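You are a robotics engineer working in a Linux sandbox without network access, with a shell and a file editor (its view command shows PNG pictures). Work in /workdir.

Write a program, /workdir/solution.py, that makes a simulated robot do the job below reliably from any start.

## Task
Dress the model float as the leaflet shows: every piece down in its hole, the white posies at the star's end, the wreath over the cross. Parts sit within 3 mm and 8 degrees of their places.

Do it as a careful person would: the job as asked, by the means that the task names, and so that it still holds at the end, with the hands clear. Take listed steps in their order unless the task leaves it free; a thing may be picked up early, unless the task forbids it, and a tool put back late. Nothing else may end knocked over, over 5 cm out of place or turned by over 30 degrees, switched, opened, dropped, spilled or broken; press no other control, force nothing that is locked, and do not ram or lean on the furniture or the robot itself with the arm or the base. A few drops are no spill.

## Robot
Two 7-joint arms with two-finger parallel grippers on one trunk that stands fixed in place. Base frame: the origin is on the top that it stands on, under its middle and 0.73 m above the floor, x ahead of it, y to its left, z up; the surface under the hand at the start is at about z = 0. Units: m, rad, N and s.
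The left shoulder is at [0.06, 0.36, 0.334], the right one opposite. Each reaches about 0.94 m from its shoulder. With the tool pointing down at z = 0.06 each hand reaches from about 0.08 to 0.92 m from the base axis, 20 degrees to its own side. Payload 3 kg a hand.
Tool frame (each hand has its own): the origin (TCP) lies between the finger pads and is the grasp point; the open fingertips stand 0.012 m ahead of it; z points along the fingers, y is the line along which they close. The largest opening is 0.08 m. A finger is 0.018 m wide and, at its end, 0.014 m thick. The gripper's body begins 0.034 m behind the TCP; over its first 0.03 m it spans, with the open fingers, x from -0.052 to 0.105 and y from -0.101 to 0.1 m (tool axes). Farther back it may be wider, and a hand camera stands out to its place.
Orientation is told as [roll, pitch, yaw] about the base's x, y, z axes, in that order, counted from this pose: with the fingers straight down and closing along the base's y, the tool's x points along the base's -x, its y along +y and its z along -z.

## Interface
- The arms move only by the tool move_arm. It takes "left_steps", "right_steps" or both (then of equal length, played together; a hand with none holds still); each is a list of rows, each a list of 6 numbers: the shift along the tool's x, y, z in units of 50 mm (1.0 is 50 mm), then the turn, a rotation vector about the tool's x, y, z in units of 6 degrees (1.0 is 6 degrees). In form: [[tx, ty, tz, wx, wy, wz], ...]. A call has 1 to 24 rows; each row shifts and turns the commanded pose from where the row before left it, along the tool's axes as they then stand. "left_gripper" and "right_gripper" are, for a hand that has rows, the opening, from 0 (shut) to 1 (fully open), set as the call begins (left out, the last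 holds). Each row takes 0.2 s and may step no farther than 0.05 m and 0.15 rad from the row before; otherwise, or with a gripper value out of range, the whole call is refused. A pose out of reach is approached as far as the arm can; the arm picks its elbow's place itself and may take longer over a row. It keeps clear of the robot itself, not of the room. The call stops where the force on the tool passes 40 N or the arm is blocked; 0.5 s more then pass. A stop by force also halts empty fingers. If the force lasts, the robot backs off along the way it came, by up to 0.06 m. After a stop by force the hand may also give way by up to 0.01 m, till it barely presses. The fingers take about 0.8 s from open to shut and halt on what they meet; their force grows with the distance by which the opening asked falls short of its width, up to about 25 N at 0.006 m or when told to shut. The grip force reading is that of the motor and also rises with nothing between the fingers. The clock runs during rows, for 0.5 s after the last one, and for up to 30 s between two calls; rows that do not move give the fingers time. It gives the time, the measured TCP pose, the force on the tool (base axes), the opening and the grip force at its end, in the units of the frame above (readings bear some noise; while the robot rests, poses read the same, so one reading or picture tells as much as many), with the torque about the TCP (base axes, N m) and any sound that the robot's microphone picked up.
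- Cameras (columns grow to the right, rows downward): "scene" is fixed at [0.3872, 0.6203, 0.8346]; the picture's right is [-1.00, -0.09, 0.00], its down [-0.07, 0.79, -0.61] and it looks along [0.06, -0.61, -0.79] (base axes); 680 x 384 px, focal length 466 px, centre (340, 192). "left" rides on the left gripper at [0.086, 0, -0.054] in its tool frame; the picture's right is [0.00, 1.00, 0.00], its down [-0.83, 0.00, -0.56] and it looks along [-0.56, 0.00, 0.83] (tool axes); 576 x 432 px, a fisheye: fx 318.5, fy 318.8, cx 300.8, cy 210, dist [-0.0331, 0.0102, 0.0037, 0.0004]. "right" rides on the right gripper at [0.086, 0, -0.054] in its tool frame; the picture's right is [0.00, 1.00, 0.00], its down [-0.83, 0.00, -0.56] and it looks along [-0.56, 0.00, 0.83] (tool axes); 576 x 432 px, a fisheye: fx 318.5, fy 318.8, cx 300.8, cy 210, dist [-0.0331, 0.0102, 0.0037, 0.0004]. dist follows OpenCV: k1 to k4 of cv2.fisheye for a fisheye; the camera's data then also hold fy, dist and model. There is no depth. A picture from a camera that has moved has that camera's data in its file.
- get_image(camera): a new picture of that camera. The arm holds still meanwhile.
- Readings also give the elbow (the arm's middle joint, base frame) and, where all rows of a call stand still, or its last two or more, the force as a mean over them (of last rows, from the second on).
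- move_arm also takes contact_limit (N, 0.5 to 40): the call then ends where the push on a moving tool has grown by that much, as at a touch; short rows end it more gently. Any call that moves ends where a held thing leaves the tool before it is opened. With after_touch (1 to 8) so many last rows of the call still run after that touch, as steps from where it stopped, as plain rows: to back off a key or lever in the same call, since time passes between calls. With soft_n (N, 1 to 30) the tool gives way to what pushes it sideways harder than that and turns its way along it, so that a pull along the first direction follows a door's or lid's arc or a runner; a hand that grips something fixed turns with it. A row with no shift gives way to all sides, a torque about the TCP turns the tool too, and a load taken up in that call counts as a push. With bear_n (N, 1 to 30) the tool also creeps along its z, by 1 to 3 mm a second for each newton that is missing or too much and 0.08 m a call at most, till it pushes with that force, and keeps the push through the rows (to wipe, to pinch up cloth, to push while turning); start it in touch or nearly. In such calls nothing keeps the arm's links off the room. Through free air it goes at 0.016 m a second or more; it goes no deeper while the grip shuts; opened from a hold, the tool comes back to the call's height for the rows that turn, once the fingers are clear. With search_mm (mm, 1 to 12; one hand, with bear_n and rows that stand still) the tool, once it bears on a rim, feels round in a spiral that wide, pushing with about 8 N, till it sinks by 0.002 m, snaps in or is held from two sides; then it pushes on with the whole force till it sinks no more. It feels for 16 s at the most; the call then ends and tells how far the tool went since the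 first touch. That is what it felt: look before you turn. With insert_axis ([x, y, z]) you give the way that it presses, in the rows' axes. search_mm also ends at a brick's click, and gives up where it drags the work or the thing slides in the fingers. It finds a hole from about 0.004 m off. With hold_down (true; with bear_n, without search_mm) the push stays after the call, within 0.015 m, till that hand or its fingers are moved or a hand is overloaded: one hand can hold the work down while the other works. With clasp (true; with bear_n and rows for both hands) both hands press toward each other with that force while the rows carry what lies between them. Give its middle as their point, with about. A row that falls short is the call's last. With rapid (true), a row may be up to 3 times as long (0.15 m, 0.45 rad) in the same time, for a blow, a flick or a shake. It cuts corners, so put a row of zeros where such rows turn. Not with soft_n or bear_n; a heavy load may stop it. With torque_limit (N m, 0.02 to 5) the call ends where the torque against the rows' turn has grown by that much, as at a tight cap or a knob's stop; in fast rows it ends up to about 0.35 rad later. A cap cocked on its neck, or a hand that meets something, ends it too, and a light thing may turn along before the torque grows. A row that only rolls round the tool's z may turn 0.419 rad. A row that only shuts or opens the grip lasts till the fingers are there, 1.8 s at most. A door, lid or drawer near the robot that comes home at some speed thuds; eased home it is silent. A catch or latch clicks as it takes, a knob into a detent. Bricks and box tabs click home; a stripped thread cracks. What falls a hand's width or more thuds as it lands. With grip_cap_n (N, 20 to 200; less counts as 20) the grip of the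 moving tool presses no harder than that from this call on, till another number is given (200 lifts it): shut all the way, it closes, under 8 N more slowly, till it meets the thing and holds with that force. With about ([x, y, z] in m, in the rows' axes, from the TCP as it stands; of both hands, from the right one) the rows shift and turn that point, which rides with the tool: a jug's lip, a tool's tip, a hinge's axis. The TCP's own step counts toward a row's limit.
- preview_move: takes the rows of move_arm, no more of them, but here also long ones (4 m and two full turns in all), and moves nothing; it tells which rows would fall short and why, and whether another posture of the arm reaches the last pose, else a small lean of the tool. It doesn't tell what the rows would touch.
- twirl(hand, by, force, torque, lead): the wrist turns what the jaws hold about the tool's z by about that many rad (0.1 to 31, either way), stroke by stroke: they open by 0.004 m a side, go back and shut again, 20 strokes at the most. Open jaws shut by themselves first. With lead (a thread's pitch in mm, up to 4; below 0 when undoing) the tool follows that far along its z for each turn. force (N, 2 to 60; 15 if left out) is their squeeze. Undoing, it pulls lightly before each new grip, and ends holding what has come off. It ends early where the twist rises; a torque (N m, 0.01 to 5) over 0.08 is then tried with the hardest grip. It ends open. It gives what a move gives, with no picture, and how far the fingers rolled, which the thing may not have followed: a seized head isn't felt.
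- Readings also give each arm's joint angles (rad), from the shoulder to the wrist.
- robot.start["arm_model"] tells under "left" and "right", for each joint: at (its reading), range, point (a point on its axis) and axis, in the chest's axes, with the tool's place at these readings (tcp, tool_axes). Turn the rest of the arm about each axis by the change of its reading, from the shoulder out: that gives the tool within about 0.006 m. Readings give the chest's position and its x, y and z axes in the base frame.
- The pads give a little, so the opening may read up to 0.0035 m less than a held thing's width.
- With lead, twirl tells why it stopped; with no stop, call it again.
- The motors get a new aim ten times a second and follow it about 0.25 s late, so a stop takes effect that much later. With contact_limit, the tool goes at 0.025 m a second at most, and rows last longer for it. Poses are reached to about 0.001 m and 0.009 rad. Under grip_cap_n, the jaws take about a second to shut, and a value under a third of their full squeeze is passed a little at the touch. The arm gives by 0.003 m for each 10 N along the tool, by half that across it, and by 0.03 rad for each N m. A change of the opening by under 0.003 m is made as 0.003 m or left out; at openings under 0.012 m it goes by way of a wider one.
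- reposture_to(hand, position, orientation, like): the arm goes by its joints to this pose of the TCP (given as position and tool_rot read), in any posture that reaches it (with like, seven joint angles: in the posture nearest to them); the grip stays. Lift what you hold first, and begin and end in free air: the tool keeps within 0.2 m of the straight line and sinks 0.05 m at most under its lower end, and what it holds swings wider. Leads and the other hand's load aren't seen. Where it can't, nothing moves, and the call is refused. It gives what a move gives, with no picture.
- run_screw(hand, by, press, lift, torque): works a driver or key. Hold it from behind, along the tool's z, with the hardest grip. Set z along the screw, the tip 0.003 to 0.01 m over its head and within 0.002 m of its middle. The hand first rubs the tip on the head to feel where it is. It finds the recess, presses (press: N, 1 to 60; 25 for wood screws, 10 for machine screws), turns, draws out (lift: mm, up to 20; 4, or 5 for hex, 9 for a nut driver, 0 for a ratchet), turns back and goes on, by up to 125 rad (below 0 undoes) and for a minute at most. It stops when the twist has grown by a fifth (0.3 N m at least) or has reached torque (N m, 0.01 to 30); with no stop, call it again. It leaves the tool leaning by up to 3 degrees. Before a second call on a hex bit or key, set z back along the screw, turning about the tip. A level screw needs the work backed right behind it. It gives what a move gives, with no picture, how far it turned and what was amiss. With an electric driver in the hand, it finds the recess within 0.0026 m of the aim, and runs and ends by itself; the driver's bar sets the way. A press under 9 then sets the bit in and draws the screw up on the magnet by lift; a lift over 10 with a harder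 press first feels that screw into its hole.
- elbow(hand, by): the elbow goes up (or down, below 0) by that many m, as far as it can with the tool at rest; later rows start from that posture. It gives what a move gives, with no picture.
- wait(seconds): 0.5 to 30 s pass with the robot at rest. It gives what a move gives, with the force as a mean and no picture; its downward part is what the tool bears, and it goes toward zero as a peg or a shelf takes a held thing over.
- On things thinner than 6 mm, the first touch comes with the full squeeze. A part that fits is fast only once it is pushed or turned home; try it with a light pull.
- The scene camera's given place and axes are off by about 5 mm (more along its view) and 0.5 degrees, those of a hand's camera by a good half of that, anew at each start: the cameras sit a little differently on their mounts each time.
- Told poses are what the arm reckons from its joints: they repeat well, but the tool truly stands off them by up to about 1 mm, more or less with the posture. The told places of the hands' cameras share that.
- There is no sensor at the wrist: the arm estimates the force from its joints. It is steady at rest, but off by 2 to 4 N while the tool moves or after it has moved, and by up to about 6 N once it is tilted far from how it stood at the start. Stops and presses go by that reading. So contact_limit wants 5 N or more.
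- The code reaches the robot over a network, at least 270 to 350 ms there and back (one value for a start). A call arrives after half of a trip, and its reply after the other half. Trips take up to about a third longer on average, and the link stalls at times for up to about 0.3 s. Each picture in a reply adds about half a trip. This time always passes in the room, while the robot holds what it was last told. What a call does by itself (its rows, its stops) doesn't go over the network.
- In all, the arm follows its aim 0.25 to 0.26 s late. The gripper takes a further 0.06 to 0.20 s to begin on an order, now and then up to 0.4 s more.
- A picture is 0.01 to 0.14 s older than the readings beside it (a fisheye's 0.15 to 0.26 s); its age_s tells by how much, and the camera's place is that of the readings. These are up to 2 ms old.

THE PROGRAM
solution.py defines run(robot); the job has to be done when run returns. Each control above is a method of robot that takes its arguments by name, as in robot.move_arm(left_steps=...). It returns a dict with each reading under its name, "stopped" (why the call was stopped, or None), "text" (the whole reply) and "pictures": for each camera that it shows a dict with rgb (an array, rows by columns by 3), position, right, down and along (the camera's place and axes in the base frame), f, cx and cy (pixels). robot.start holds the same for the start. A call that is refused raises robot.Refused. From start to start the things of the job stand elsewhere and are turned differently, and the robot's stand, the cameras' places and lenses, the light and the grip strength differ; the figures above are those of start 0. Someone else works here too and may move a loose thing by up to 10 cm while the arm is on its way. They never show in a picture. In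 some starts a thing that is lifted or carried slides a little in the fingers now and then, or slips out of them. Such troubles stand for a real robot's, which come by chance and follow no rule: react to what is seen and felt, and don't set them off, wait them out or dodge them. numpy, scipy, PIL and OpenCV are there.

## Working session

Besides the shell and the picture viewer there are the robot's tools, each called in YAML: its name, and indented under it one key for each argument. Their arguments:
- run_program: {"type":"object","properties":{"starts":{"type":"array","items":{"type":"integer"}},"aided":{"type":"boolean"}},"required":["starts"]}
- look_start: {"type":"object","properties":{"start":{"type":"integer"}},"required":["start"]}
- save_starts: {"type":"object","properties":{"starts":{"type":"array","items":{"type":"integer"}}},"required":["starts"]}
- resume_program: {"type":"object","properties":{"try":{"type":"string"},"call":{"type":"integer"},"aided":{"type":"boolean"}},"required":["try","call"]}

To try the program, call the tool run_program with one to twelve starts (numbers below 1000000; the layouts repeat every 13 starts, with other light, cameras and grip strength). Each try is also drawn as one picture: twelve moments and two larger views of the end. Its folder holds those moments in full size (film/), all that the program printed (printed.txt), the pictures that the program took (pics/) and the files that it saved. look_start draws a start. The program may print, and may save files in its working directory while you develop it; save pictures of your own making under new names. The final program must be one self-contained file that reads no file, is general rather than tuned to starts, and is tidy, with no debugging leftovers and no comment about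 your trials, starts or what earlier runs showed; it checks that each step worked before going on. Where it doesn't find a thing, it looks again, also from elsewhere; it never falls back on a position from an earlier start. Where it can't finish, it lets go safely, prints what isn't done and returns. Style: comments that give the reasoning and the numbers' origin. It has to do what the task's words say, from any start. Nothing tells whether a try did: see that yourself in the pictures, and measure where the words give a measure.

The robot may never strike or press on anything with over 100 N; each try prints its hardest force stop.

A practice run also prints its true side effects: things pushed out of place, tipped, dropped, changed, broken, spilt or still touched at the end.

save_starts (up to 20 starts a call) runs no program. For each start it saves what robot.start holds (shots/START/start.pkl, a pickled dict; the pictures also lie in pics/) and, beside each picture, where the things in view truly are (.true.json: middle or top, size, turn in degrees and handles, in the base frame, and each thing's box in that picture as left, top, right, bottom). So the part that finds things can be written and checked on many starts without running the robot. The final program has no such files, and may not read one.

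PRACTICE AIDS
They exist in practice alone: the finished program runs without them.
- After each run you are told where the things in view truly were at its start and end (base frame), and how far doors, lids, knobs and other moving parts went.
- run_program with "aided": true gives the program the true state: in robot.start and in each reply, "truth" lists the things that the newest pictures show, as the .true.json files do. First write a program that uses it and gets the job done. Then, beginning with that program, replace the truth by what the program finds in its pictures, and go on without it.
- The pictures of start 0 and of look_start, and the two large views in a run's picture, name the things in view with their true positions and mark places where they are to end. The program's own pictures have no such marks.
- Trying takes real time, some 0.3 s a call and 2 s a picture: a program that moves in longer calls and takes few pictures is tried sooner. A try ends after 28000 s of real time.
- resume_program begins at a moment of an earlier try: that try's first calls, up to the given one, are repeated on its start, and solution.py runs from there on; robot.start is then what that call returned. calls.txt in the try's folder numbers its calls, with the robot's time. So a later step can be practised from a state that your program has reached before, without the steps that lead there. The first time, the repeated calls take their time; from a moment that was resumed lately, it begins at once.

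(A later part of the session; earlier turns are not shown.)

run_program:
  starts: [93,96,97,99,100,101,103]

```text
start 93: the program ran to its end; ended at 1574 s after 922 calls; force stops 0; side effects: none; picture: runs/025_start93/film.png
truly, at the start (base frame, m): model float middle [0.399, -0.036, 0.054], turned 150.0 degrees; white posy middle [0.684, -0.294, 0.013], turned 168.0 degrees; pink posy middle [0.657, -0.346, 0.013], turned -99.0 degrees; brass knocker middle [0.69, -0.004, 0.009], turned -42.0 degrees; gilt candlestick middle [0.736, -0.223, 0.026], turned -63.0 degrees; gilt candlestick middle [0.765, -0.188, 0.026], turned -125.0 degrees; little taper middle [0.581, -0.116, 0.037], turned 135.0 degrees; little lantern middle [0.621, -0.252, 0.054], turned 135.0 degrees; little lantern middle [0.577, -0.208, 0.054], turned 135.0 degrees; little taper middle [0.533, -0.164, 0.037], turned 135.0 degrees; wooden cross middle [0.529, -0.256, 0.076], turned 135.0 degrees; yellow wreath middle [0.346, 0.19, 0.027], turned 133.0 degrees; pink posy middle [0.304, 0.235, 0.044], turned 133.0 degrees; white posy middle [0.261, 0.28, 0.044], turned 133.0 degrees; little taper middle [0.296, 0.143, 0.037], turned 133.0 degrees; gilt candlestick middle [0.254, 0.189, 0.034], turned 133.0 degrees
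truly, at the end (base frame, m): model float middle [0.399, -0.036, 0.054], turned 150.0 degrees; white posy middle [0.35, 0.046, 0.104], turned -37.0 degrees; pink posy middle [0.305, -0.034, 0.104], turned -147.0 degrees; brass knocker middle [0.463, 0.074, 0.089], turned -30.0 degrees; gilt candlestick middle [0.465, 0.009, 0.122], turned -47.0 degrees; gilt candlestick middle [0.406, 0.043, 0.122], turned -94.0 degrees; little taper middle [0.466, 0.009, 0.166], turned 155.0 degrees; little lantern middle [0.535, 0.032, 0.114], turned 168.0 degrees; little lantern middle [0.391, 0.116, 0.114], turned 169.0 degrees; little taper middle [0.407, 0.043, 0.166], turned 166.0 degrees; wooden cross middle [0.399, -0.036, 0.185], turned 150.0 degrees; yellow wreath middle [0.398, -0.036, 0.228], turned 103.0 degrees; pink posy middle [0.448, -0.118, 0.104], turned 84.0 degrees; white posy middle [0.494, -0.037, 0.104], turned 73.0 degrees; little taper middle [0.333, -0.08, 0.166], turned 113.0 degrees; gilt candlestick middle [0.392, -0.114, 0.122], turned 85.0 degrees
[147] Setback: the knocker isn't where it was.
[700] Setback: the hands met.
[922] The float is dressed.
[922] END cpu 239 rss 301 MB t 1573

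start 96: the program ran to its end; ended at 1693 s after 980 calls; force stops 0; side effects: none; picture: runs/025_start96/film.png
truly, at the start (base frame, m): model float middle [0.384, -0.036, 0.054], turned 130.0 degrees; white posy middle [0.658, -0.312, 0.013], turned 96.0 degrees; pink posy middle [0.787, -0.203, 0.013], turned -69.0 degrees; brass knocker middle [0.548, -0.065, 0.009], turned -148.0 degrees; gilt candlestick middle [0.669, -0.204, 0.034], turned 135.0 degrees; gilt candlestick middle [0.579, -0.38, 0.026], turned -125.0 degrees; little taper middle [0.581, -0.116, 0.037], turned 135.0 degrees; little lantern middle [0.621, -0.252, 0.054], turned 135.0 degrees; little lantern middle [0.577, -0.208, 0.054], turned 135.0 degrees; little taper middle [0.533, -0.164, 0.037], turned 135.0 degrees; wooden cross middle [0.529, -0.256, 0.076], turned 135.0 degrees; yellow wreath middle [0.354, 0.201, 0.027], turned 136.0 degrees; pink posy middle [0.309, 0.244, 0.044], turned 136.0 degrees; white posy middle [0.265, 0.287, 0.044], turned 136.0 degrees; little taper middle [0.307, 0.152, 0.037], turned 136.0 degrees; gilt candlestick middle [0.262, 0.195, 0.034], turned 136.0 degrees
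truly, at the end (base frame, m): model float middle [0.383, -0.038, 0.054], turned 130.0 degrees; white posy middle [0.365, 0.055, 0.104], turned -6.0 degrees; pink posy middle [0.294, -0.005, 0.104], turned -126.0 degrees; brass knocker middle [0.48, 0.044, 0.089], turned 131.0 degrees; gilt candlestick middle [0.416, 0.034, 0.122], turned 166.0 degrees; gilt candlestick middle [0.46, -0.017, 0.122], turned -87.0 degrees; little taper middle [0.46, -0.018, 0.166], turned 138.0 degrees; little lantern middle [0.534, -0.019, 0.114], turned 149.0 degrees; little lantern middle [0.426, 0.107, 0.114], turned 162.0 degrees; little taper middle [0.417, 0.034, 0.166], turned 164.0 degrees; wooden cross middle [0.383, -0.039, 0.185], turned 130.0 degrees; yellow wreath middle [0.383, -0.038, 0.228], turned 116.0 degrees; pink posy middle [0.402, -0.131, 0.104], turned 77.0 degrees; white posy middle [0.471, -0.072, 0.104], turned 83.0 degrees; little taper middle [0.306, -0.058, 0.166], turned 120.0 degrees; gilt candlestick middle [0.35, -0.111, 0.122], turned 100.0 degrees
[84] Setback: seen from near by, the knocker can't be got at.
[87] Setback: seen from near by, the knocker can't be got at.
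[90] Setback: seen from near by, the knocker can't be got at.
[93] Setback: seen from near by, the knocker can't be got at.
[173] Setback: seen from near by, the knocker can't be got at.
[176] Setback: seen from near by, the knocker can't be got at.
[179] Setback: seen from near by, the knocker can't be got at.
[182] Setback: seen from near by, the knocker can't be got at.
[265] Setback: seen from near by, the knocker can't be got at.
[268] Setback: seen from near by, the knocker can't be got at.
[980] The float is dressed.
[980] END cpu 295 rss 274 MB t 1693

start 97: the program ran to its end; ended at 832 s after 493 calls; force stops 0; side effects: may white is still touched; picture: runs/025_start97/film.png
truly, at the start (base frame, m): model float middle [0.429, 0.018, 0.054], turned 138.0 degrees; white posy middle [0.717, -0.156, 0.044], turned 135.0 degrees; pink posy middle [0.704, -0.24, 0.013], turned -17.0 degrees; brass knocker middle [0.575, -0.025, 0.009], turned 28.0 degrees; gilt candlestick middle [0.647, -0.329, 0.026], turned 178.0 degrees; gilt candlestick middle [0.625, -0.16, 0.034], turned 135.0 degrees; little taper middle [0.581, -0.116, 0.037], turned 135.0 degrees; little lantern middle [0.621, -0.252, 0.054], turned 135.0 degrees; little lantern middle [0.577, -0.208, 0.054], turned 135.0 degrees; little taper middle [0.533, -0.164, 0.037], turned 135.0 degrees; wooden cross middle [0.529, -0.256, 0.076], turned 135.0 degrees; yellow wreath middle [0.353, 0.212, 0.027], turned 137.0 degrees; pink posy middle [0.364, 0.316, 0.013], turned -36.0 degrees; white posy middle [0.3, 0.072, 0.027], turned 147.0 degrees; little taper middle [0.307, 0.162, 0.037], turned 137.0 degrees; gilt candlestick middle [0.261, 0.204, 0.034], turned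 137.0 degrees
truly, at the end (base frame, m): model float middle [0.429, 0.018, 0.054], turned 138.0 degrees; white posy middle [0.521, -0.003, 0.104], turned 159.0 degrees; pink posy middle [0.336, 0.039, 0.104], turned -18.0 degrees; brass knocker middle [0.514, 0.113, 0.089], turned -42.0 degrees; gilt candlestick middle [0.502, 0.049, 0.122], turned -156.0 degrees; gilt candlestick middle [0.452, 0.094, 0.122], turned 163.0 degrees; little taper middle [0.581, -0.116, 0.037], turned 135.0 degrees; little lantern middle [0.621, -0.252, 0.054], turned 135.0 degrees; little lantern middle [0.577, -0.208, 0.054], turned 135.0 degrees; little taper middle [0.533, -0.164, 0.037], turned 135.0 degrees; wooden cross middle [0.529, -0.256, 0.076], turned 135.0 degrees; yellow wreath middle [0.352, 0.213, 0.027], turned 137.0 degrees; pink posy middle [0.46, -0.071, 0.104], turned 62.0 degrees; white posy middle [0.299, 0.074, 0.054], turned 148.0 degrees; little taper middle [0.305, 0.163, 0.037], turned 137.0 degrees; gilt candlestick middle [0.406, -0.058, 0.122], turned 99.0 degrees
[458] Setback: seen from near by, the white posy can't be got at.
[469] Setback: the white posy can't be got at.
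[476] Setback: seen from near by, the white posy can't be got at.
[493] Setback: the left arm has no free way.
[493] Setback: the left camera couldn't look over the table.
[493] Setback: the left camera couldn't look over the table.
[493] Setback: the left camera couldn't look over the table.
[493] Setback: the left camera couldn't look over the table.
[493] Setback: the left camera couldn't look over the table.
[493] Setback: the left camera couldn't look over the table.
[493] Setback: the left camera couldn't look over the table.
[493] Setback: the left camera couldn't look over the table.
[493] Setback: the left camera couldn't look over the table.
[493] Setback: the left camera couldn't look over the table.
[493] Setback: the left camera couldn't look over the table.
[493] Setback: the left camera couldn't look over the table.
[493] Setback: the left camera couldn't look over the table.
[493] Setback: the left camera couldn't look over the table.
[493] Setback: the left camera couldn't look over the table.
[493] Setback: the left camera couldn't look over the table.
[493] Setback: the left camera couldn't look over the table.
[493] Setback: the left camera couldn't look over the table.
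[493] Setback: the left camera couldn't look over the table.
[493] Setback: the left camera couldn't look over the table.
[493] Setback: the left camera couldn't look over the table.
[493] Setback: the left camera couldn't look over the table.
ABORTED at 493 t 830.9 seated 9

start 99: the program ran to its end; ended at 1943 s after 1155 calls; force stops 0; side effects: none; picture: runs/025_start99/film.png
truly, at the start (base frame, m): model float middle [0.422, -0.003, 0.054], turned -50.0 degrees; white posy middle [0.75, -0.22, 0.013], turned 54.0 degrees; pink posy middle [0.654, -0.295, 0.019], turned 52.0 degrees; brass knocker middle [0.556, -0.053, 0.009], turned 40.0 degrees; gilt candlestick middle [0.73, -0.236, 0.026], turned 95.0 degrees; gilt candlestick middle [0.684, -0.257, 0.026], turned 163.0 degrees; little taper middle [0.581, -0.116, 0.037], turned 135.0 degrees; little lantern middle [0.621, -0.252, 0.054], turned 135.0 degrees; little lantern middle [0.577, -0.208, 0.054], turned 135.0 degrees; little taper middle [0.533, -0.164, 0.037], turned 135.0 degrees; wooden cross middle [0.529, -0.256, 0.076], turned 135.0 degrees; yellow wreath middle [0.356, 0.205, 0.027], turned 135.0 degrees; pink posy middle [0.313, 0.249, 0.044], turned 135.0 degrees; white posy middle [0.269, 0.293, 0.044], turned 135.0 degrees; little taper middle [0.308, 0.157, 0.037], turned 135.0 degrees; gilt candlestick middle [0.264, 0.201, 0.034], turned 135.0 degrees
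truly, at the end (base frame, m): model float middle [0.422, -0.003, 0.054], turned -50.0 degrees; white posy middle [0.439, -0.097, 0.104], turned -76.0 degrees; pink posy middle [0.51, -0.038, 0.104], turned -131.0 degrees; brass knocker middle [0.324, -0.084, 0.089], turned -50.0 degrees; gilt candlestick middle [0.344, -0.022, 0.122], turned 126.0 degrees; gilt candlestick middle [0.388, -0.075, 0.122], turned -171.0 degrees; little taper middle [0.499, 0.015, 0.166], turned 119.0 degrees; little lantern middle [0.271, -0.021, 0.114], turned -176.0 degrees; little lantern middle [0.377, -0.148, 0.114], turned 155.0 degrees; little taper middle [0.456, 0.069, 0.166], turned -61.0 degrees; wooden cross middle [0.421, -0.004, 0.185], turned 130.0 degrees; yellow wreath middle [0.422, -0.003, 0.228], turned 118.0 degrees; pink posy middle [0.404, 0.09, 0.104], turned 129.0 degrees; white posy middle [0.334, 0.031, 0.104], turned 122.0 degrees; little taper middle [0.388, -0.075, 0.166], turned 97.0 degrees; gilt candlestick middle [0.456, 0.069, 0.122], turned 107.0 degrees
[116] Setback: the mound doesn't go into its place.
[130] Setback: the mound doesn't go into its place.
[194] Setback: seen from near by, the knocker can't be got at.
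[271] Setback: the knocker isn't where it was.
[903] Setback: the taper can't be got at.
[909] Setback: the taper can't be got at.
[915] Setback: the taper can't be got at.
[921] Setback: the taper can't be got at.
[1155] The float is dressed.
[1155] END cpu 330 rss 288 MB t 1943

start 100: the program ran to its end; ended at 1385 s after 824 calls; force stops 0; side effects: none; picture: runs/025_start100/film.png
truly, at the start (base frame, m): model float middle [0.417, -0.004, 0.054], turned -28.0 degrees; white posy middle [0.717, -0.156, 0.044], turned 135.0 degrees; pink posy middle [0.673, -0.112, 0.044], turned 135.0 degrees; brass knocker middle [0.629, -0.068, 0.029], turned 135.0 degrees; gilt candlestick middle [0.654, -0.305, 0.026], turned -41.0 degrees; gilt candlestick middle [0.73, -0.252, 0.011], turned 48.0 degrees; little taper middle [0.581, -0.116, 0.037], turned 135.0 degrees; little lantern middle [0.621, -0.252, 0.054], turned 135.0 degrees; little lantern middle [0.577, -0.208, 0.054], turned 135.0 degrees; little taper middle [0.533, -0.164, 0.037], turned 135.0 degrees; wooden cross middle [0.529, -0.256, 0.076], turned 135.0 degrees; yellow wreath middle [0.356, 0.205, 0.027], turned 135.0 degrees; pink posy middle [0.313, 0.249, 0.044], turned 135.0 degrees; white posy middle [0.269, 0.293, 0.044], turned 135.0 degrees; little taper middle [0.308, 0.157, 0.037], turned 135.0 degrees; gilt candlestick middle [0.264, 0.201, 0.034], turned 135.0 degrees
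truly, at the end (base frame, m): model float middle [0.417, -0.004, 0.054], turned -28.0 degrees; white posy middle [0.323, -0.006, 0.104], turned 168.0 degrees; pink posy middle [0.366, 0.075, 0.104], turned -167.0 degrees; brass knocker middle [0.358, -0.116, 0.089], turned 152.0 degrees; gilt candlestick middle [0.354, -0.052, 0.122], turned 2.0 degrees; gilt candlestick middle [0.422, 0.075, 0.122], turned 161.0 degrees; little taper middle [0.353, -0.052, 0.166], turned 158.0 degrees; little lantern middle [0.285, -0.077, 0.114], turned 175.0 degrees; little lantern middle [0.431, -0.155, 0.114], turned 148.0 degrees; little taper middle [0.481, 0.043, 0.166], turned 158.0 degrees; wooden cross middle [0.417, -0.005, 0.185], turned 152.0 degrees; yellow wreath middle [0.417, -0.005, 0.228], turned 103.0 degrees; pink posy middle [0.513, -0.003, 0.104], turned 106.0 degrees; white posy middle [0.469, -0.084, 0.104], turned 80.0 degrees; little taper middle [0.422, 0.075, 0.166], turned 104.0 degrees; gilt candlestick middle [0.413, -0.084, 0.122], turned 95.0 degrees
[824] The float is dressed.
[824] END cpu 240 rss 285 MB t 1385

start 101: the program ran to its end; ended at 1621 s after 973 calls; force stops 0; side effects: none; picture: runs/025_start101/film.png
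truly, at the start (base frame, m): model float middle [0.433, 0.01, 0.054], turned 143.0 degrees; white posy middle [0.793, -0.169, 0.013], turned 142.0 degrees; pink posy middle [0.677, -0.269, 0.013], turned 130.0 degrees; brass knocker middle [0.754, -0.06, 0.009], turned -61.0 degrees; gilt candlestick middle [0.758, -0.201, 0.026], turned -106.0 degrees; gilt candlestick middle [0.558, -0.388, 0.026], turned 104.0 degrees; little taper middle [0.581, -0.116, 0.037], turned 135.0 degrees; little lantern middle [0.621, -0.252, 0.054], turned 135.0 degrees; little lantern middle [0.462, -0.164, 0.047], turned -122.0 degrees; little taper middle [0.533, -0.164, 0.037], turned 135.0 degrees; wooden cross middle [0.529, -0.256, 0.076], turned 135.0 degrees; yellow wreath middle [0.356, 0.205, 0.027], turned 135.0 degrees; pink posy middle [0.313, 0.249, 0.044], turned 135.0 degrees; white posy middle [0.269, 0.293, 0.044], turned 135.0 degrees; little taper middle [0.308, 0.157, 0.037], turned 135.0 degrees; gilt candlestick middle [0.264, 0.201, 0.034], turned 135.0 degrees
truly, at the end (base frame, m): model float middle [0.433, 0.01, 0.054], turned 143.0 degrees; white posy middle [0.394, 0.097, 0.104], turned 118.0 degrees; pink posy middle [0.338, 0.023, 0.104], turned -174.0 degrees; brass knocker middle [0.508, 0.112, 0.089], turned 143.0 degrees; gilt candlestick middle [0.449, 0.088, 0.122], turned -70.0 degrees; gilt candlestick middle [0.503, 0.047, 0.122], turned 148.0 degrees; little taper middle [0.503, 0.047, 0.166], turned 142.0 degrees; little lantern middle [0.575, 0.062, 0.114], turned 165.0 degrees; little lantern middle [0.424, -0.141, 0.114], turned 170.0 degrees; little taper middle [0.363, -0.028, 0.166], turned 127.0 degrees; wooden cross middle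 [0.432, 0.01, 0.185], turned 144.0 degrees; yellow wreath middle [0.432, 0.011, 0.228], turned 129.0 degrees; pink posy middle [0.472, -0.076, 0.104], turned 100.0 degrees; white posy middle [0.527, -0.002, 0.104], turned 96.0 degrees; little taper middle [0.417, -0.069, 0.166], turned 108.0 degrees; gilt candlestick middle [0.417, -0.069, 0.122], turned 100.0 degrees
[591] Setback: the lantern isn't where it was.
[973] The float is dressed.
[973] END cpu 295 rss 277 MB t 1621

start 103: the program ran to its end; ended at 1812 s after 1075 calls; force stops 0; side effects: none; picture: runs/025_start103/film.png
truly, at the start (base frame, m): model float middle [0.455, 0.01, 0.054], turned -41.0 degrees; white posy middle [0.66, -0.297, 0.013], turned 84.0 degrees; pink posy middle [0.651, -0.383, 0.013], turned 110.0 degrees; brass knocker middle [0.743, -0.083, 0.009], turned 6.0 degrees; gilt candlestick middle [0.669, -0.211, 0.034], turned 133.0 degrees; gilt candlestick middle [0.732, -0.248, 0.026], turned 132.0 degrees; little taper middle [0.585, -0.12, 0.037], turned 133.0 degrees; little lantern middle [0.619, -0.257, 0.054], turned 133.0 degrees; little lantern middle [0.577, -0.212, 0.054], turned 133.0 degrees; little taper middle [0.535, -0.166, 0.037], turned 133.0 degrees; wooden cross middle [0.527, -0.258, 0.076], turned 133.0 degrees; yellow wreath middle [0.356, 0.205, 0.027], turned 135.0 degrees; pink posy middle [0.313, 0.249, 0.044], turned 135.0 degrees; white posy middle [0.351, 0.313, 0.013], turned -79.0 degrees; little taper middle [0.308, 0.157, 0.037], turned 135.0 degrees; gilt candlestick middle [0.057, 0.185, 0.011], turned -149.0 degrees
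truly, at the end (base frame, m): model float middle [0.455, 0.01, 0.054], turned -41.0 degrees; white posy middle [0.489, -0.079, 0.104], turned -136.0 degrees; pink posy middle [0.548, -0.01, 0.104], turned -37.0 degrees; brass knocker middle [0.373, -0.086, 0.089], turned -41.0 degrees; gilt candlestick middle [0.434, -0.066, 0.122], turned 157.0 degrees; gilt candlestick middle [0.383, -0.022, 0.122], turned 161.0 degrees; little taper middle [0.383, -0.023, 0.166], turned 145.0 degrees; little lantern middle [0.435, -0.141, 0.114], turned 159.0 degrees; little lantern middle [0.309, -0.032, 0.114], turned 166.0 degrees; little taper middle [0.435, -0.066, 0.166], turned 137.0 degrees; wooden cross middle [0.455, 0.01, 0.185], turned 139.0 degrees; yellow wreath middle [0.456, 0.01, 0.228], turned 110.0 degrees; pink posy middle [0.423, 0.099, 0.104], turned 128.0 degrees; white posy middle [0.363, 0.029, 0.104], turned 152.0 degrees; little taper middle [0.528, 0.042, 0.166], turned 106.0 degrees; gilt candlestick middle [0.528, 0.042, 0.122], turned 158.0 degrees
[502] Setback: the right hand didn't get to its aim: stopped in row 4 (right hand): the held thing left the tool; the commanded pose is 
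[695] Setback: the right hand can't get there from its posture.
[703] Setback: the right hand can't get there from its posture.
[706] Setback: the right hand can't get there from its posture.
[709] Setback: the right hand can't get there from its posture.
[766] Setback: the right hand can't get there from its posture.
[769] Setback: the right hand can't get there from its posture.
[772] Setback: the right hand can't get there from its posture.
[775] Setback: the right hand can't get there from its posture.
[840] Setback: the right hand can't get there from its posture.
[1075] The float is dressed.
[1075] END cpu 302 rss 274 MB t 1812
```

```bash
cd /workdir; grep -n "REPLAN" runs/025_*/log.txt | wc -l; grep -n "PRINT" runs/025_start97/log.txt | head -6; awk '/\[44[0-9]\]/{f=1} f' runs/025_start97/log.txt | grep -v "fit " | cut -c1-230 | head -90
```

```text
0
821:PRINT Setback: seen from near by, the white posy can't be got at.
840:PRINT Setback: the white posy can't be got at.
858:PRINT Setback: seen from near by, the white posy can't be got at.
896:PRINT Setback: the left arm has no free way.
904:PRINT Setback: the left camera couldn't look over the table.
912:PRINT Setback: the left camera couldn't look over the table.
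    [441] t718 r move n2 cont=6 [ 522.  -453.2   33.4] q [-0.6  0.5  0.2  2.3  1.1  0.8 -2.1] F [2. 1. 2.] w26.0   
    [442] t720 r move n1 grip=0.44 [ 522.  -453.2   33.4] q [-0.6  0.5  0.2  2.3  1.1  0.7 -2.1] F [1. 1. 2.] w35.0   
    [443] t722 r move n7 [ 522.2 -453.    74. ] q [-0.6  0.4  0.2  2.4  1.1  0.8 -2. ] F [1. 1. 0.] w35.0   
> search [ 530. -440.   26.] 
    [445] t724 r move n2 [ 521.3 -452.7  133.6] q [-0.6  0.2  0.2  2.4  1.   0.9 -1.9] F [ 0.  1. -0.] w35.0   
    OTHER POSTURE [-0.3   0.    0.12  2.47  0.4   0.65  1.47] [-0.15  0.   -0.02  2.47  0.4   0.65  1.48]
    [446] t730 r repo n0 [ 537.4 -422.4  197.5] q [-0.3  0.   0.1  2.5  0.4  0.7  1.5] F [-1.  1. -1.] w35.0   
    [448] t731 r move n1 grip=1.0 [ 537.7 -423.8  196.1] q [-0.3  0.   0.1  2.5  0.4  0.7  1.5] F [-1.  1. -0.] w80.0   
    [449] look right v124
    OTHER POSTURE [-0.3   0.06  0.11  2.34  0.11  0.98  0.32] [-0.16  0.06 -0.02  2.34  0.11  0.98  0.32]
    [450] t735 r repo n0 [ 514.  -429.6  196.5] q [-0.3  0.1  0.1  2.3  0.1  1.   0.3] F [ 2. -1. -1.] w80.0   
    [451] look right v125
    OTHER POSTURE [-0.28  0.04  0.13  2.38 -0.27  0.88 -0.78] [-0.11  0.04 -0.03  2.38 -0.26  0.88 -0.78]
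    [452] t738 r repo n0 [ 517.7 -454.1  196.7] q [-0.3  0.   0.1  2.4 -0.3  0.9 -0.8] F [ 0.  1. -1.] w80.0   
    [453] look right v126
  searched: missing {} ['lantern[ 499. -415.   13.] 0.48']
  chose <white posy [310.  65.  12.] left head45 m2.0 tilt16 op36 sk11 ptilt85> 2.3s
> take <white posy [310.  65.  12.] left head45 m2.0 tilt16 op36 sk11 ptilt85> 
    [454] t744 r repo n0 [ 391.7 -515.   388.2] q [-0.4 -0.6  0.   2.5  0.   1.2 -0.8] F [ 1.  1. -1.] w80.0   
    [455] t747 l repo n0 [286.9  90.6 178.9] q [ 0.7 -0.2  0.1  2.8  0.   0.8 -0. ] F [ 1.  1. -0.] w45.6   
    [457] t749 l move n1 grip=1.0 [286.9  91.6 179.5] q [ 0.7 -0.2  0.1  2.8  0.1  0.8 -0. ] F [ 0.  0. -0.] w79.6   
    [458] look left v127
  chose  2.1s
PRINT Setback: seen from near by, the white posy can't be got at.
  chose  2.0s
  chose  0.5s
> choose_clearing white posy[314.  59.  12.]
> search [314.  59.  12.]
    [459] t760 l repo n0 [391.3 514.7 388.4] q [-0.4 -0.6 -0.   2.5 -0.   1.3 -0.8] F [ 1. -1. -2.] w79.6   
    OTHER POSTURE [0.69 0.07 0.34 2.43 0.38 0.62 1.5 ] [0.84 0.07 0.18 2.43 0.4  0.62 1.49]
    [460] t764 r repo n0 [300.6  72.7 183.4] q [0.7 0.1 0.3 2.4 0.4 0.6 1.5] F [ 1. -0.  0.] w80.0   
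    [461] look right v128
    [462] t767 r repo n0 [298.7  48.5 183.5] q [0.8 0.1 0.2 2.3 0.1 0.9 0.3] F [-1.  0.  1.] w80.0   
    [463] look right v129
    [465] t769 r move n1 [298.8  48.  210.8] q [0.8 0.1 0.2 2.3 0.1 1.  0.3] F [ 0.  0. -2.] w80.0   
    [466] t771 r repo n0 [300.7  89.  210.8] q [ 1.1  0.3  0.1  2.  -0.4  1.3 -0.6] F [-2. -1. -1.] w80.0   
    [468] t773 r move n1 grip=1.0 [300.2  87.8 182. ] q [ 1.1  0.3  0.1  2.1 -0.4  1.2 -0.5] F [-1.  1.  0.] w80.0   
    [469] look right v130
  searched: missing {} ['taper[260. 111.  36.] 0.77', 'lantern[252.  18.  42.]FREE 0.66', 'white posy[300.  71.  27.]FREE 0.79']
PRINT Setback: the white posy can't be got at.
  chose <white posy [300.  71.  27.] right head45 m2.0 tilt23 op36 sk12 ptilt48> 2.9s
  RESCUE <white posy [300.  71.  27.] right head45 m2.0 tilt23 op36 sk12 ptilt48>
> take <white posy [300.  71.  27.] right head45 m2.0 tilt23 op36 sk12 ptilt48> 
    [471] t782 r move n12 grip=1.0 [290.1  45.3 179.2] q [ 1.   0.1  0.1  2.4 -0.   0.8 -0.1] F [-0. -0. -1.] w80.0   
    [472] look right v131
    [473] t787 r repo n0 [324.9  85.3 179.1] q [ 0.8  0.1  0.2  2.4 -0.2  0.5 -2.4] F [-1. -0.  1.] w80.0   
    [474] look right v132
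    [475] t791 r repo n0 [286.8  83.8 180.8] q [ 1.   0.2  0.2  2.3 -0.6  1.  -0.8] F [ 0.  0. -0.] w80.0   
    [476] look right v133
  chose  2.1s
PRINT Setback: seen from near by, the white posy can't be got at.
  chose <white posy [300.  71.  26.] left foot17 m4.5 tilt18 op29 sk0 ptilt48> 2.7s
  RESCUE <white posy [300.  71.  26.] left foot17 m4.5 tilt18 op29 sk0 ptilt48>
> take <white posy [300.  71.  26.] left foot17 m4.5 tilt18 op29 sk0 ptilt48> 
    [477] t801 r repo n0 [ 391.2 -514.9  387.5] q [-0.4 -0.6 -0.   2.5 -0.   1.2 -0.8] F [ 2.  1. -1.] w80.0   
    [478] t804 l repo n0 [314.1  96.  178.9] q [ 0.7 -0.2  0.2  2.8 -0.2  0.7 -1.1] F [1. 0. 1.] w79.6   
    [479] look left v134
    [480] t808 l repo n0 [273.7  60.9 179.2] q [ 0.8 -0.2  0.1  2.8  0.3  0.7  1.1] F [ 0.  1. -0.] w79.6   
    [481] look left v135
    [482] t812 l repo n0 [281.4  93.5 178.9] q [ 0.8 -0.3  0.1  2.8  0.   0.8 -0. ] F [ 1. -2.  1.] w79.6   
    [483] look left v136
  chose <white posy [300.  72.  27.] left head45 m2.0 tilt27 op37 sk12 ptilt49> 2.7s
    [484] t818 l repo n0 [391.8 514.7 388. ] q [-0.4 -0.6 -0.   2.5  0.   1.3  0.9] F [-0. -1. -1.] w79.6   
    [485] t821 l repo n0 [309.1  79.3 132.4] q [ 0.9 -0.1  0.1  2.8  1.5  0.3  1.9] F [ 0. -0.  1.] w79.6   
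    [487] t823 l move n1 grip=0.46 [309.5  78.2 102.8] q [0.9 0.  0.1 2.8 1.7 0.3 1.7] F [-0.  1.  2.] w36.4   
    [488] look left v137
    [490] t828 l move n4 cont=6 [309.   67.3  46.2] q [0.9 0.3 0.  2.6 2.  0.3 1.3] F [0. 2. 1.] w36.4   
    [491] t829 l move n1 grip=0.0 [309.   67.2  46.4] q [0.9 0.3 0.1 2.6 2.  0.3 1.3] F [1. 1. 1.] w26.9   
    [492] t831 l move n6 [307.5  68.9  74.5] q [0.8 0.2 0.1 2.7 1.9 0.3 1.5] F [-5.  4. -4.] w26.9   
    [493] look left v138
      load white posy [-35.1  -9.6  23.6] [ 0.89  0.2  -0.41] doubts 0
> lay_down left
    NOPATH left [0.8 0.2 0.1 2.7 1.9 0.3 1.5] [ 1.1 -0.1  0.2  2.9 -0.3  0.5 -1.1]
PRINT Setback: the left arm has no free way.
> survey
    NOPATH left [0.8 0.2 0.1 2.7 1.9 0.3 1.5] [ 0.1 -0.6 -0.   2.6  0.2  1.6  0.4]
    NOPATH left [0.8 0.2 0.1 2.7 1.9 0.3 1.5] [ 0.4 -0.1  0.   2.2  0.7  1.1  1.2]
    NOPATH left [0.8 0.2 0.1 2.7 1.9 0.3 1.5] [0.6 0.4 0.1 1.5 0.1 1.8 0.2]
    NOPATH left [0.8 0.2 0.1 2.7 1.9 0.3 1.5] [ 0.7 -0.1  0.2  2.2 -0.3  1.3 -0.8]
    NOPATH left [0.8 0.2 0.1 2.7 1.9 0.3 1.5] [ 1.  -1.2  0.2  2.9 -0.1  1.6 -1. ]
    NOPATH left [0.8 0.2 0.1 2.7 1.9 0.3 1.5] [ 0.6 -0.5  0.1  2.6  0.1  1.7  0.2]
PRINT Setback: the left camera couldn't look over the table.
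> survey
    NOPATH left [0.8 0.2 0.1 2.7 1.9 0.3 1.5] [ 0.2 -0.6 -0.   2.6  0.1  1.6  0.2]
    NOPATH left [0.8 0.2 0.1 2.7 1.9 0.3 1.5] [0.4 0.  0.1 2.  0.6 1.3 1. ]
    NOPATH left [0.8 0.2 0.1 2.7 1.9 0.3 1.5] [ 0.7  0.4  0.1  1.4 -0.   1.9  0. ]
    NOPATH left [0.8 0.2 0.1 2.7 1.9 0.3 1.5] [ 0.7 -0.1  0.2  2.2 -0.4  1.2 -1.1]
    NOPATH left [0.8 0.2 0.1 2.7 1.9 0.3 1.5] [ 1.  -1.1  0.2  2.9 -0.1  1.6 -0.8]
    NOPATH left [0.8 0.2 0.1 2.7 1.9 0.3 1.5] [ 0.7 -0.5  0.1  2.5  0.   1.7 -0. ]
PRINT Setback: the left camera couldn't look over the table.
```

View /workdir/runs/025_start97/film.png

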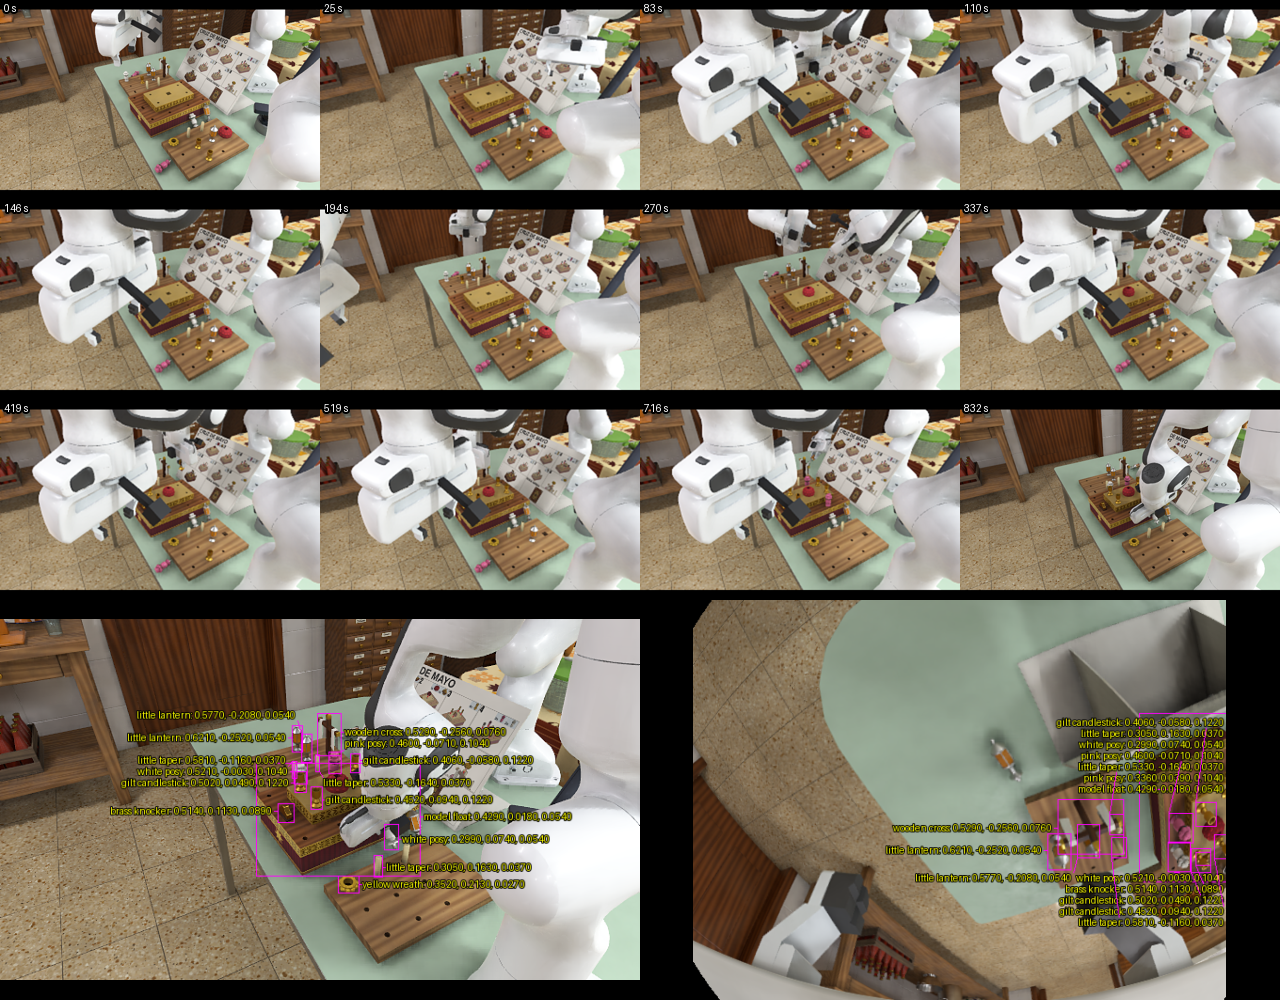

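```bash
cd /workdir; cat dev/util.py; cat src/45_clearance.py
```

```text
from lib import *
import pickle,glob,time,json
np.set_printoptions(precision=2,suppress=True,linewidth=200)
def load(f): return pickle.load(open(f,'rb'))
def toolpose(r,h): return pose(r[h+'_position'],Rotation.from_euler('xyz',r[h+'_tool_rot']).as_matrix()@FINGERS_DOWN)
def mkview(f,h,mount):
    p=load(f); v=View(p,mount,np.ones(3),toolpose(p['reading'],h),p['reading'][h+'_width']); v.name=f.split('/')[-1][:-4]; v.p=p; return v
def draw(view,things,S=3,crop=None,others=True):
    im=cv2.resize(view.rgb[:,:,::-1],None,fx=S,fy=S,interpolation=cv2.INTER_CUBIC)
    for t in things:
        P,N,_=outline(view,t.model,t.T,[o for o in things if o is not t] if others else [],3 if t.model.radius<.1 else 6)
        for u in view.project(carry(t.T,P)): cv2.circle(im,tuple(int(x) for x in ((u+.5)*S-.5)*16),16,(255,0,0) if t.model.radius<.1 else (255,0,255),-1,cv2.LINE_AA,4)
    if crop is not None:
        c,w,h=crop; u=((view.project(np.array(c))+.5)*S).astype(int); im=cv2.copyMakeBorder(im,h,h,w,w,0); u=np.clip(u,0,np.array(im.shape[1::-1])-[2*w,2*h]); im=im[u[1]+h//2:u[1]+h//2+h,u[0]+w//2:u[0]+w//2+w]
    return im
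def sheet(ims,cols,out='pics/a.png'):
    H=max(i.shape[0] for i in ims);W=max(i.shape[1] for i in ims)
    o=np.zeros((H*((len(ims)+cols-1)//cols),W*cols,3),np.uint8)
    for k,i in enumerate(ims): o[H*(k//cols):H*(k//cols)+i.shape[0],W*(k%cols):W*(k%cols)+i.shape[1]]=i
    cv2.imwrite(out,o)
SURV={int(d.split('start')[1]):d for d in sorted(glob.glob('runs/007_*')+glob.glob('runs/008_*'))}
def truth(s):
    T={}
    for c in ('scene','left','right'):
        for t in json.load(open(f'shots/{s}/pics/000_{c}.true.json'))['things']: T[(t['name'],tuple(t['centre']))]=t
    return list(T.values())
def yaw(T): return np.degrees(np.arctan2(T[1,0],T[0,0]))
def ortho(view,T,model,z0,z1,half,S=8):
    # picture of the plane through the axis, facing the camera
    e=spot(inv(T),view.eye); u=unit(np.cross([0,0,1],e))
    zz=np.arange(z1,z0,-1/S); xx=np.arange(-half,half,1/S)
    P=(xx[None,:,None]*u+zz[:,None,None]*UP)*MM
    px=view.project(carry(T,P.reshape(-1,3))).reshape(len(zz),len(xx),2).astype(np.float32)
    im=cv2.remap(view.rgb[:,:,::-1],px,None,cv2.INTER_CUBIC)
    pts,_,_=outline(view,model,T,[],1)
    n=np.cross(u,UP); t=(0-e@n)/((pts-e)@n); Q=(e+(pts-e)*t[:,None])/MM
    for q in Q: cv2.circle(im,(int((q@u+half)*S),int((z1-q[2])*S)),1,(255,0,0),-1)
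    for z in range(int(z0)//10*10+10,int(z1),10):
        y=int((z1-z)*S); cv2.line(im,(0,y),(12,y),(0,255,255),1); cv2.putText(im,str(z),(12,y+4),0,.4,(0,255,255),1)
    for x in range(-half//5*5,half,5): X=int((x+half)*S); cv2.line(im,(X,0),(X,10 if x%10 else 20),(0,255,255),1)
    return im
def surv(s,hands=('right','left')):
    C=load('dev/cal.pkl')[s]
    return [mkview(f,h,C[h][0]) for h in hands for f in sorted(glob.glob(f'{SURV[s]}/{h[0]}?.pkl'))],C[hands[0]][1]
def orthophoto(v,z,x0,x1,y0,y1,S):
    xs=np.arange(x1,x0,-1e-3/S); ys=np.arange(y1,y0,-1e-3/S)
    P=np.stack([*np.meshgrid(xs,ys,indexing='ij'),np.full((len(xs),len(ys)),z)],-1)
    return cv2.remap(v.rgb[:,:,::-1],v.project(P).astype(np.float32),None,cv2.INTER_CUBIC)
def plan(v,T,z,hx,hy,S=3,grid=20):
    xs=np.arange(-hx,hx,1/S); ys=np.arange(hy,-hy,-1/S)
    X,Y=np.meshgrid(xs,ys); P=np.stack([X,Y,np.full(X.shape,z)],-1)*MM
    im=cv2.remap(v.rgb[:,:,::-1],v.project(carry(T,P.reshape(-1,3))).reshape(*X.shape,2).astype(np.float32),None,cv2.INTER_CUBIC)
    for x in range(-(hx//grid)*grid,hx,grid):
        cv2.putText(im,str(x),(int((x+hx)*S)-8,12),0,.35,(0,255,255))
        for y in range(-(hy//grid)*grid,hy,grid): cv2.circle(im,(int((x+hx)*S),int((hy-y)*S)),1,(255,255,0),-1)
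    for y in range(-(hy//grid)*grid,hy,grid): cv2.putText(im,str(y),(0,int((hy-y)*S)+4),0,.35,(0,255,255))
    return im
def rv(run,n):
    p=load(f'runs/{run}/v%03d.pkl'%n); p['rgb']=cv2.imdecode(p['rgb'],1); h=p['side']
    o='left' if h=='right' else 'right'; v=View(p,p['mount'],p.get('white',np.ones(3)),toolpose(p['reading'],h),p['reading'][h+'_width'],[Thing('hand',Model(gripper_solids(p['reading'][o+'_width']),spacing=None),toolpose(p['reading'],o))]); v.p=p; v.name='v%03d'%n; v.side=h; return v
def label(im,t): im=np.ascontiguousarray(im); cv2.putText(im,t,(4,16),0,.55,(0,255,255),2); return im
def show(run,ns,cols=4,S=.75): sheet([label(cv2.resize(rv(run,n).rgb[:,:,::-1],None,fx=S,fy=S),str(n)) for n in ns],cols)
KIND={'gilt candlestick':'candlestick','little lantern':'lantern','brass knocker':'knocker','white posy':'white posy','pink posy':'pink posy','little taper':'taper','wooden cross':'cross','yellow wreath':'wreath'}
def tthing(t):
    if t['name']=='model float': return Thing('float',FLOAT,flat_pose(*t['centre'][:2],0,t['yaw']*DEG))
    m=MODELS[KIND[t['name']]]; A=rot(UP*t['yaw']*DEG)@rot((t['tilt']*DEG,0,0)); return Thing(KIND[t['name']],m,pose(t['centre']-A@m.centre,A))
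ALL={**MODELS,'float':FLOAT,'board':BOARD,'leaflet':LEAFLET,'stand':STAND}
def things_of(v): return [Thing(k,ALL[k],T,FLAT if f else FREE) for k,T,f in v.p['things']]
def over(run,n,S=2,nxt=True):
    v=rv(run,n); src=v
    if nxt:
        try: src=rv(run,n+1)
        except Exception: pass
    th=[t for t in things_of(src) if t.kind not in('stand',)]
    if v.p['load']: k,T,G=(src.p['load'] if src.p['load'] and src.side==v.side else v.p['load']); th.append(Thing(k,MODELS[k],v.tool@T))
    return label(draw(v,th,S),str(n))
class Rb: pass
def job_at(run,n,s=None):
    v=rv(run,n); s=int(run.split('start')[1])%13 if s is None else s
    r=Rb(); r.start=load(f'shots/{s}/start.pkl'); J=Job(r); J.arms[0].readings.update(v.p['reading'])
    S=Scene.__new__(Scene); th=things_of(v); S.arms=J.arms; g=lambda k:[t for t in th if t.kind==k]
    S.stand,S.float,S.boards,S.leaflet=g('stand')[0],g('float')[0],g('board'),(g('leaflet')+[None])[0]
    S.table=load(f'dev/scene{22 if s==9 else s}.pkl')[0]; S.loose=[]; S.seated={}
    for t in th:
        if t.kind in MODELS:
            pl=[p for p in PLACES if p.kind==t.kind and sits_at(t.kind,t.T,S.goal(p),.003)]
            if pl: S.seated[pl[0]]=t
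            else: S.loose.append(t)
    J.scene=S
    if v.p['load']:
        k,T,G=v.p['load']; a=[a for a in J.arms if a.side==v.side][0]; a.load=Load(Thing(k,MODELS[k],a.tool@T),a.tool,SITES[k][0],SITES[k][0].opening); a.load.T=T; a.load.gripped=G
    return J,v
def desc(p): return f"{p.arm.side[0]} {p.site.role}{p.site.height*1e3:.0f} m{p.margin*1e3:.1f} tilt{np.degrees(angle(p.tool[:3,2],-UP)):.0f} pitch{np.degrees(angle(p.tool[:3,2],-p.piece.T[:3,2])):.0f}"

# ---------------------------------------------------------------- keeping clear

class Heights:
    """The height of everything over a square of the table.

    A hand that is clear of it can come straight down, and go straight up again.
    """

    def __init__(self, things, middle, half, cell):
        self.corner, self.cell, self.grown = np.asarray(middle[:2]) - half, cell, {}
        self.map = np.zeros((int(2 * half / cell),) * 2, np.float32)
        for thing in things:
            corners = (carry(thing.T, thing.model.corners)[:, :2] - self.corner) / cell
            low, high = (np.clip(v, 0, len(self.map)).astype(int) for v in (corners.min(0), corners.max(0) + 2))
            cells = np.mgrid[low[0]:high[0], low[1]:high[1]].reshape(2, -1).T
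            for part in np.array_split(cells, 1 + len(cells) * len(thing.model.planes) // 1000000):
                at = tuple(part.T)
                self.map[at] = np.maximum(self.map[at], thing.model.tops(thing.T, self.corner + part * cell))

    def widened(self, margin):
        """The map with everything grown sideways by the margin, or shrunk if that is below 0."""
        reach = int(round(margin / self.cell))
        if reach not in self.grown:
            x, y = np.mgrid[-abs(reach):abs(reach) + 1, -abs(reach):abs(reach) + 1]
            disc = (np.hypot(x, y) <= abs(reach) + 0.3).astype(np.uint8)
            self.grown[reach] = (cv2.dilate if reach > 0 else cv2.erode)(self.map, disc)
        return self.grown[reach]

    def at_least(self, heights):
        higher = copy.copy(self)
        higher.map, higher.grown = np.maximum(self.map, heights), {}
        return higher

    def along(self, way):
        """The map of the highest thing that is passed on this way from each place."""
        x, y = np.round(way[:2] / self.cell).astype(int).tolist()
        reach = max(abs(x), abs(y))
        line = cv2.line(np.zeros((2 * reach + 1,) * 2, np.uint8), (reach, reach), (reach + y, reach + x), 1)
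        return self.at_least(cv2.dilate(self.map, line))

    def cells(self, points):
        cells = np.clip((points[..., :2] - self.corner) / self.cell + 0.5, 0, len(self.map) - 1).astype(np.int32)
        return cells[..., 0], cells[..., 1]

    def room(self, points, margin):
        """How high the points stand over all that lies within the margin of them sideways."""
        return points[..., 2] - self.widened(margin)[self.cells(points)]

    def apart(self, points, height):
        """How far the points lie, sideways, from all that reaches this height."""
        return cv2.distanceTransform((self.map < height).astype(np.uint8), cv2.DIST_L2, 5)[self.cells(points)] * self.cell


def table_map(things):
    """A coarse map of all that the arms can reach. The robot itself keeps off its stand."""
    return Heights([thing for thing in things if thing.kind != "stand"], (0.3, 0), 0.8, 5 * MM)


def spot_map(things, middle):
    """A fine map, wide enough for a leaning hand."""
    return Heights([KEEP_OUT, *things], middle, 0.24, MM)


def spread_over(solid, spacing):
    """Points on a convex solid's edges and faces, about `spacing` mm apart."""
    hull, points = ConvexHull(solid[1]), []
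    for a, b, c in hull.points[hull.simplices]:
        n = int(max(np.linalg.norm(b - a), np.linalg.norm(c - a), np.linalg.norm(c - b)) / spacing * 2) + 1
        i, j = np.triu_indices(n + 1)
        points.append(a + np.outer(i, b - a) / n + np.outer(n - j, c - a) / n)
    points = np.vstack(points)
    points = points[np.argsort(-np.linalg.norm(points - hull.points.mean(0), axis=1))]
    return points[np.unique(np.floor(points / spacing + 0.5), axis=0, return_index=True)[1]] * MM


# Points on the hand: close together near the fingertips, wider apart farther back.
FINGER = np.vstack([spread_over(solid, 3) for solid in gripper_solids(0)[3:6]])
BODY = np.vstack([spread_over(solid, spacing) for solid, spacing in zip(gripper_solids(0)[6:], (6, 5, 6, 5, 16, 25))])
BODY = BODY[(BODY[:, 2] > -70 * MM) | (np.arange(len(BODY)) % 3 == 0)]
ROUGH_HAND = np.vstack([spread_over(solid, 22) for solid in gripper_solids(OPEN)])
OPEN_HAND = Model(gripper_solids(OPEN), spacing=None)
# The robot's own guard lets no hand into this space round its stand, as preview_move tells.
GUARD_SOLIDS = [solid for y in (-360, 360) for solid in (
    box("robot", (-90, 60), (y - 95, y + 95), (0, 153)),
    *(lathe("robot", [(0, r), (top, r)], (60, y), 24) for r, top in ((104, 153), (68, 390))))]
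KEEP_OUT = Thing("guard", Model(STAND_SOLIDS + GUARD_SOLIDS, spacing=None), np.eye(4))
KEEP_OUT_MAP = table_map([KEEP_OUT])
TALLEST = 0.27  # the leaflet and the cross on the float are 0.263 m high
UNSEEN = table_map([]).at_least(TALLEST)
MARGINS = np.array([1, 2, 3, 4.5, 6, 9]) * MM


def fingers(opening, every=1):
    """Points on both fingers, for one opening or for each of several."""
    side = FINGER[::every] + np.multiply.outer(opening, (0, 0.5, 0))[..., None, :]
    return np.concatenate([side, side * (1, -1, 1)], -2)


def clearance(heights, tools, openings):
    """For each tool pose, the widest of MARGINS that the hand keeps from everything, or 0.

    Fingertips may come within a millimetre of what is under them: heights are the best known sizes.
    """
    kept, openings = np.zeros(len(tools)), np.broadcast_to(openings, len(tools))
    alive = np.flatnonzero(heights.room(carry(tools, BODY[::9]), MARGINS[0]).min(1) > 0)
    for part in np.array_split(alive, 1 + len(alive) // 100):
        body, tips = (carry(tools[part], points).astype(np.float32) for points in (BODY, fingers(openings[part])))
        for margin in MARGINS:
            clear = heights.room(body, margin).min(1) > min(margin, 6 * MM)
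            clear &= heights.room(tips, margin).min(1) > MM
            part, body, tips = part[clear], body[clear], tips[clear]
            kept[part] = margin
    return kept


def leaning(numbers):
    """The hand's axes from the first three numbers of each row: its lean about x and y, and its heading."""
    return rot(numbers[:, :3] * (1, 1, 0)) @ rot(numbers[:, :3] * UP) @ FINGERS_DOWN


def best_of(merit_of, low, high, count=40):
    """Rows of numbers within the bounds, and their merits: the best of many random ones, each bettered in ever smaller steps."""
    low, high = np.array(low), np.array(high)
    rows = RANDOM.uniform(low, high, (2400, len(low)))
    rows = rows[np.argsort(-np.concatenate([merit_of(part) for part in np.array_split(rows, 6)]))[:count]]
    for spread in 0.09 * 0.78 ** np.arange(10):
        change = RANDOM.normal(size=(10, *rows.shape)) * spread * np.minimum(high - low, 2)
        change[0] = 0
        tries = np.clip(rows + change, low, high)
        merits = merit_of(tries.reshape(-1, len(low))).reshape(10, -1)
        rows = tries[merits.argmax(0), np.arange(count)]
    return rows, merits.max(0)
```

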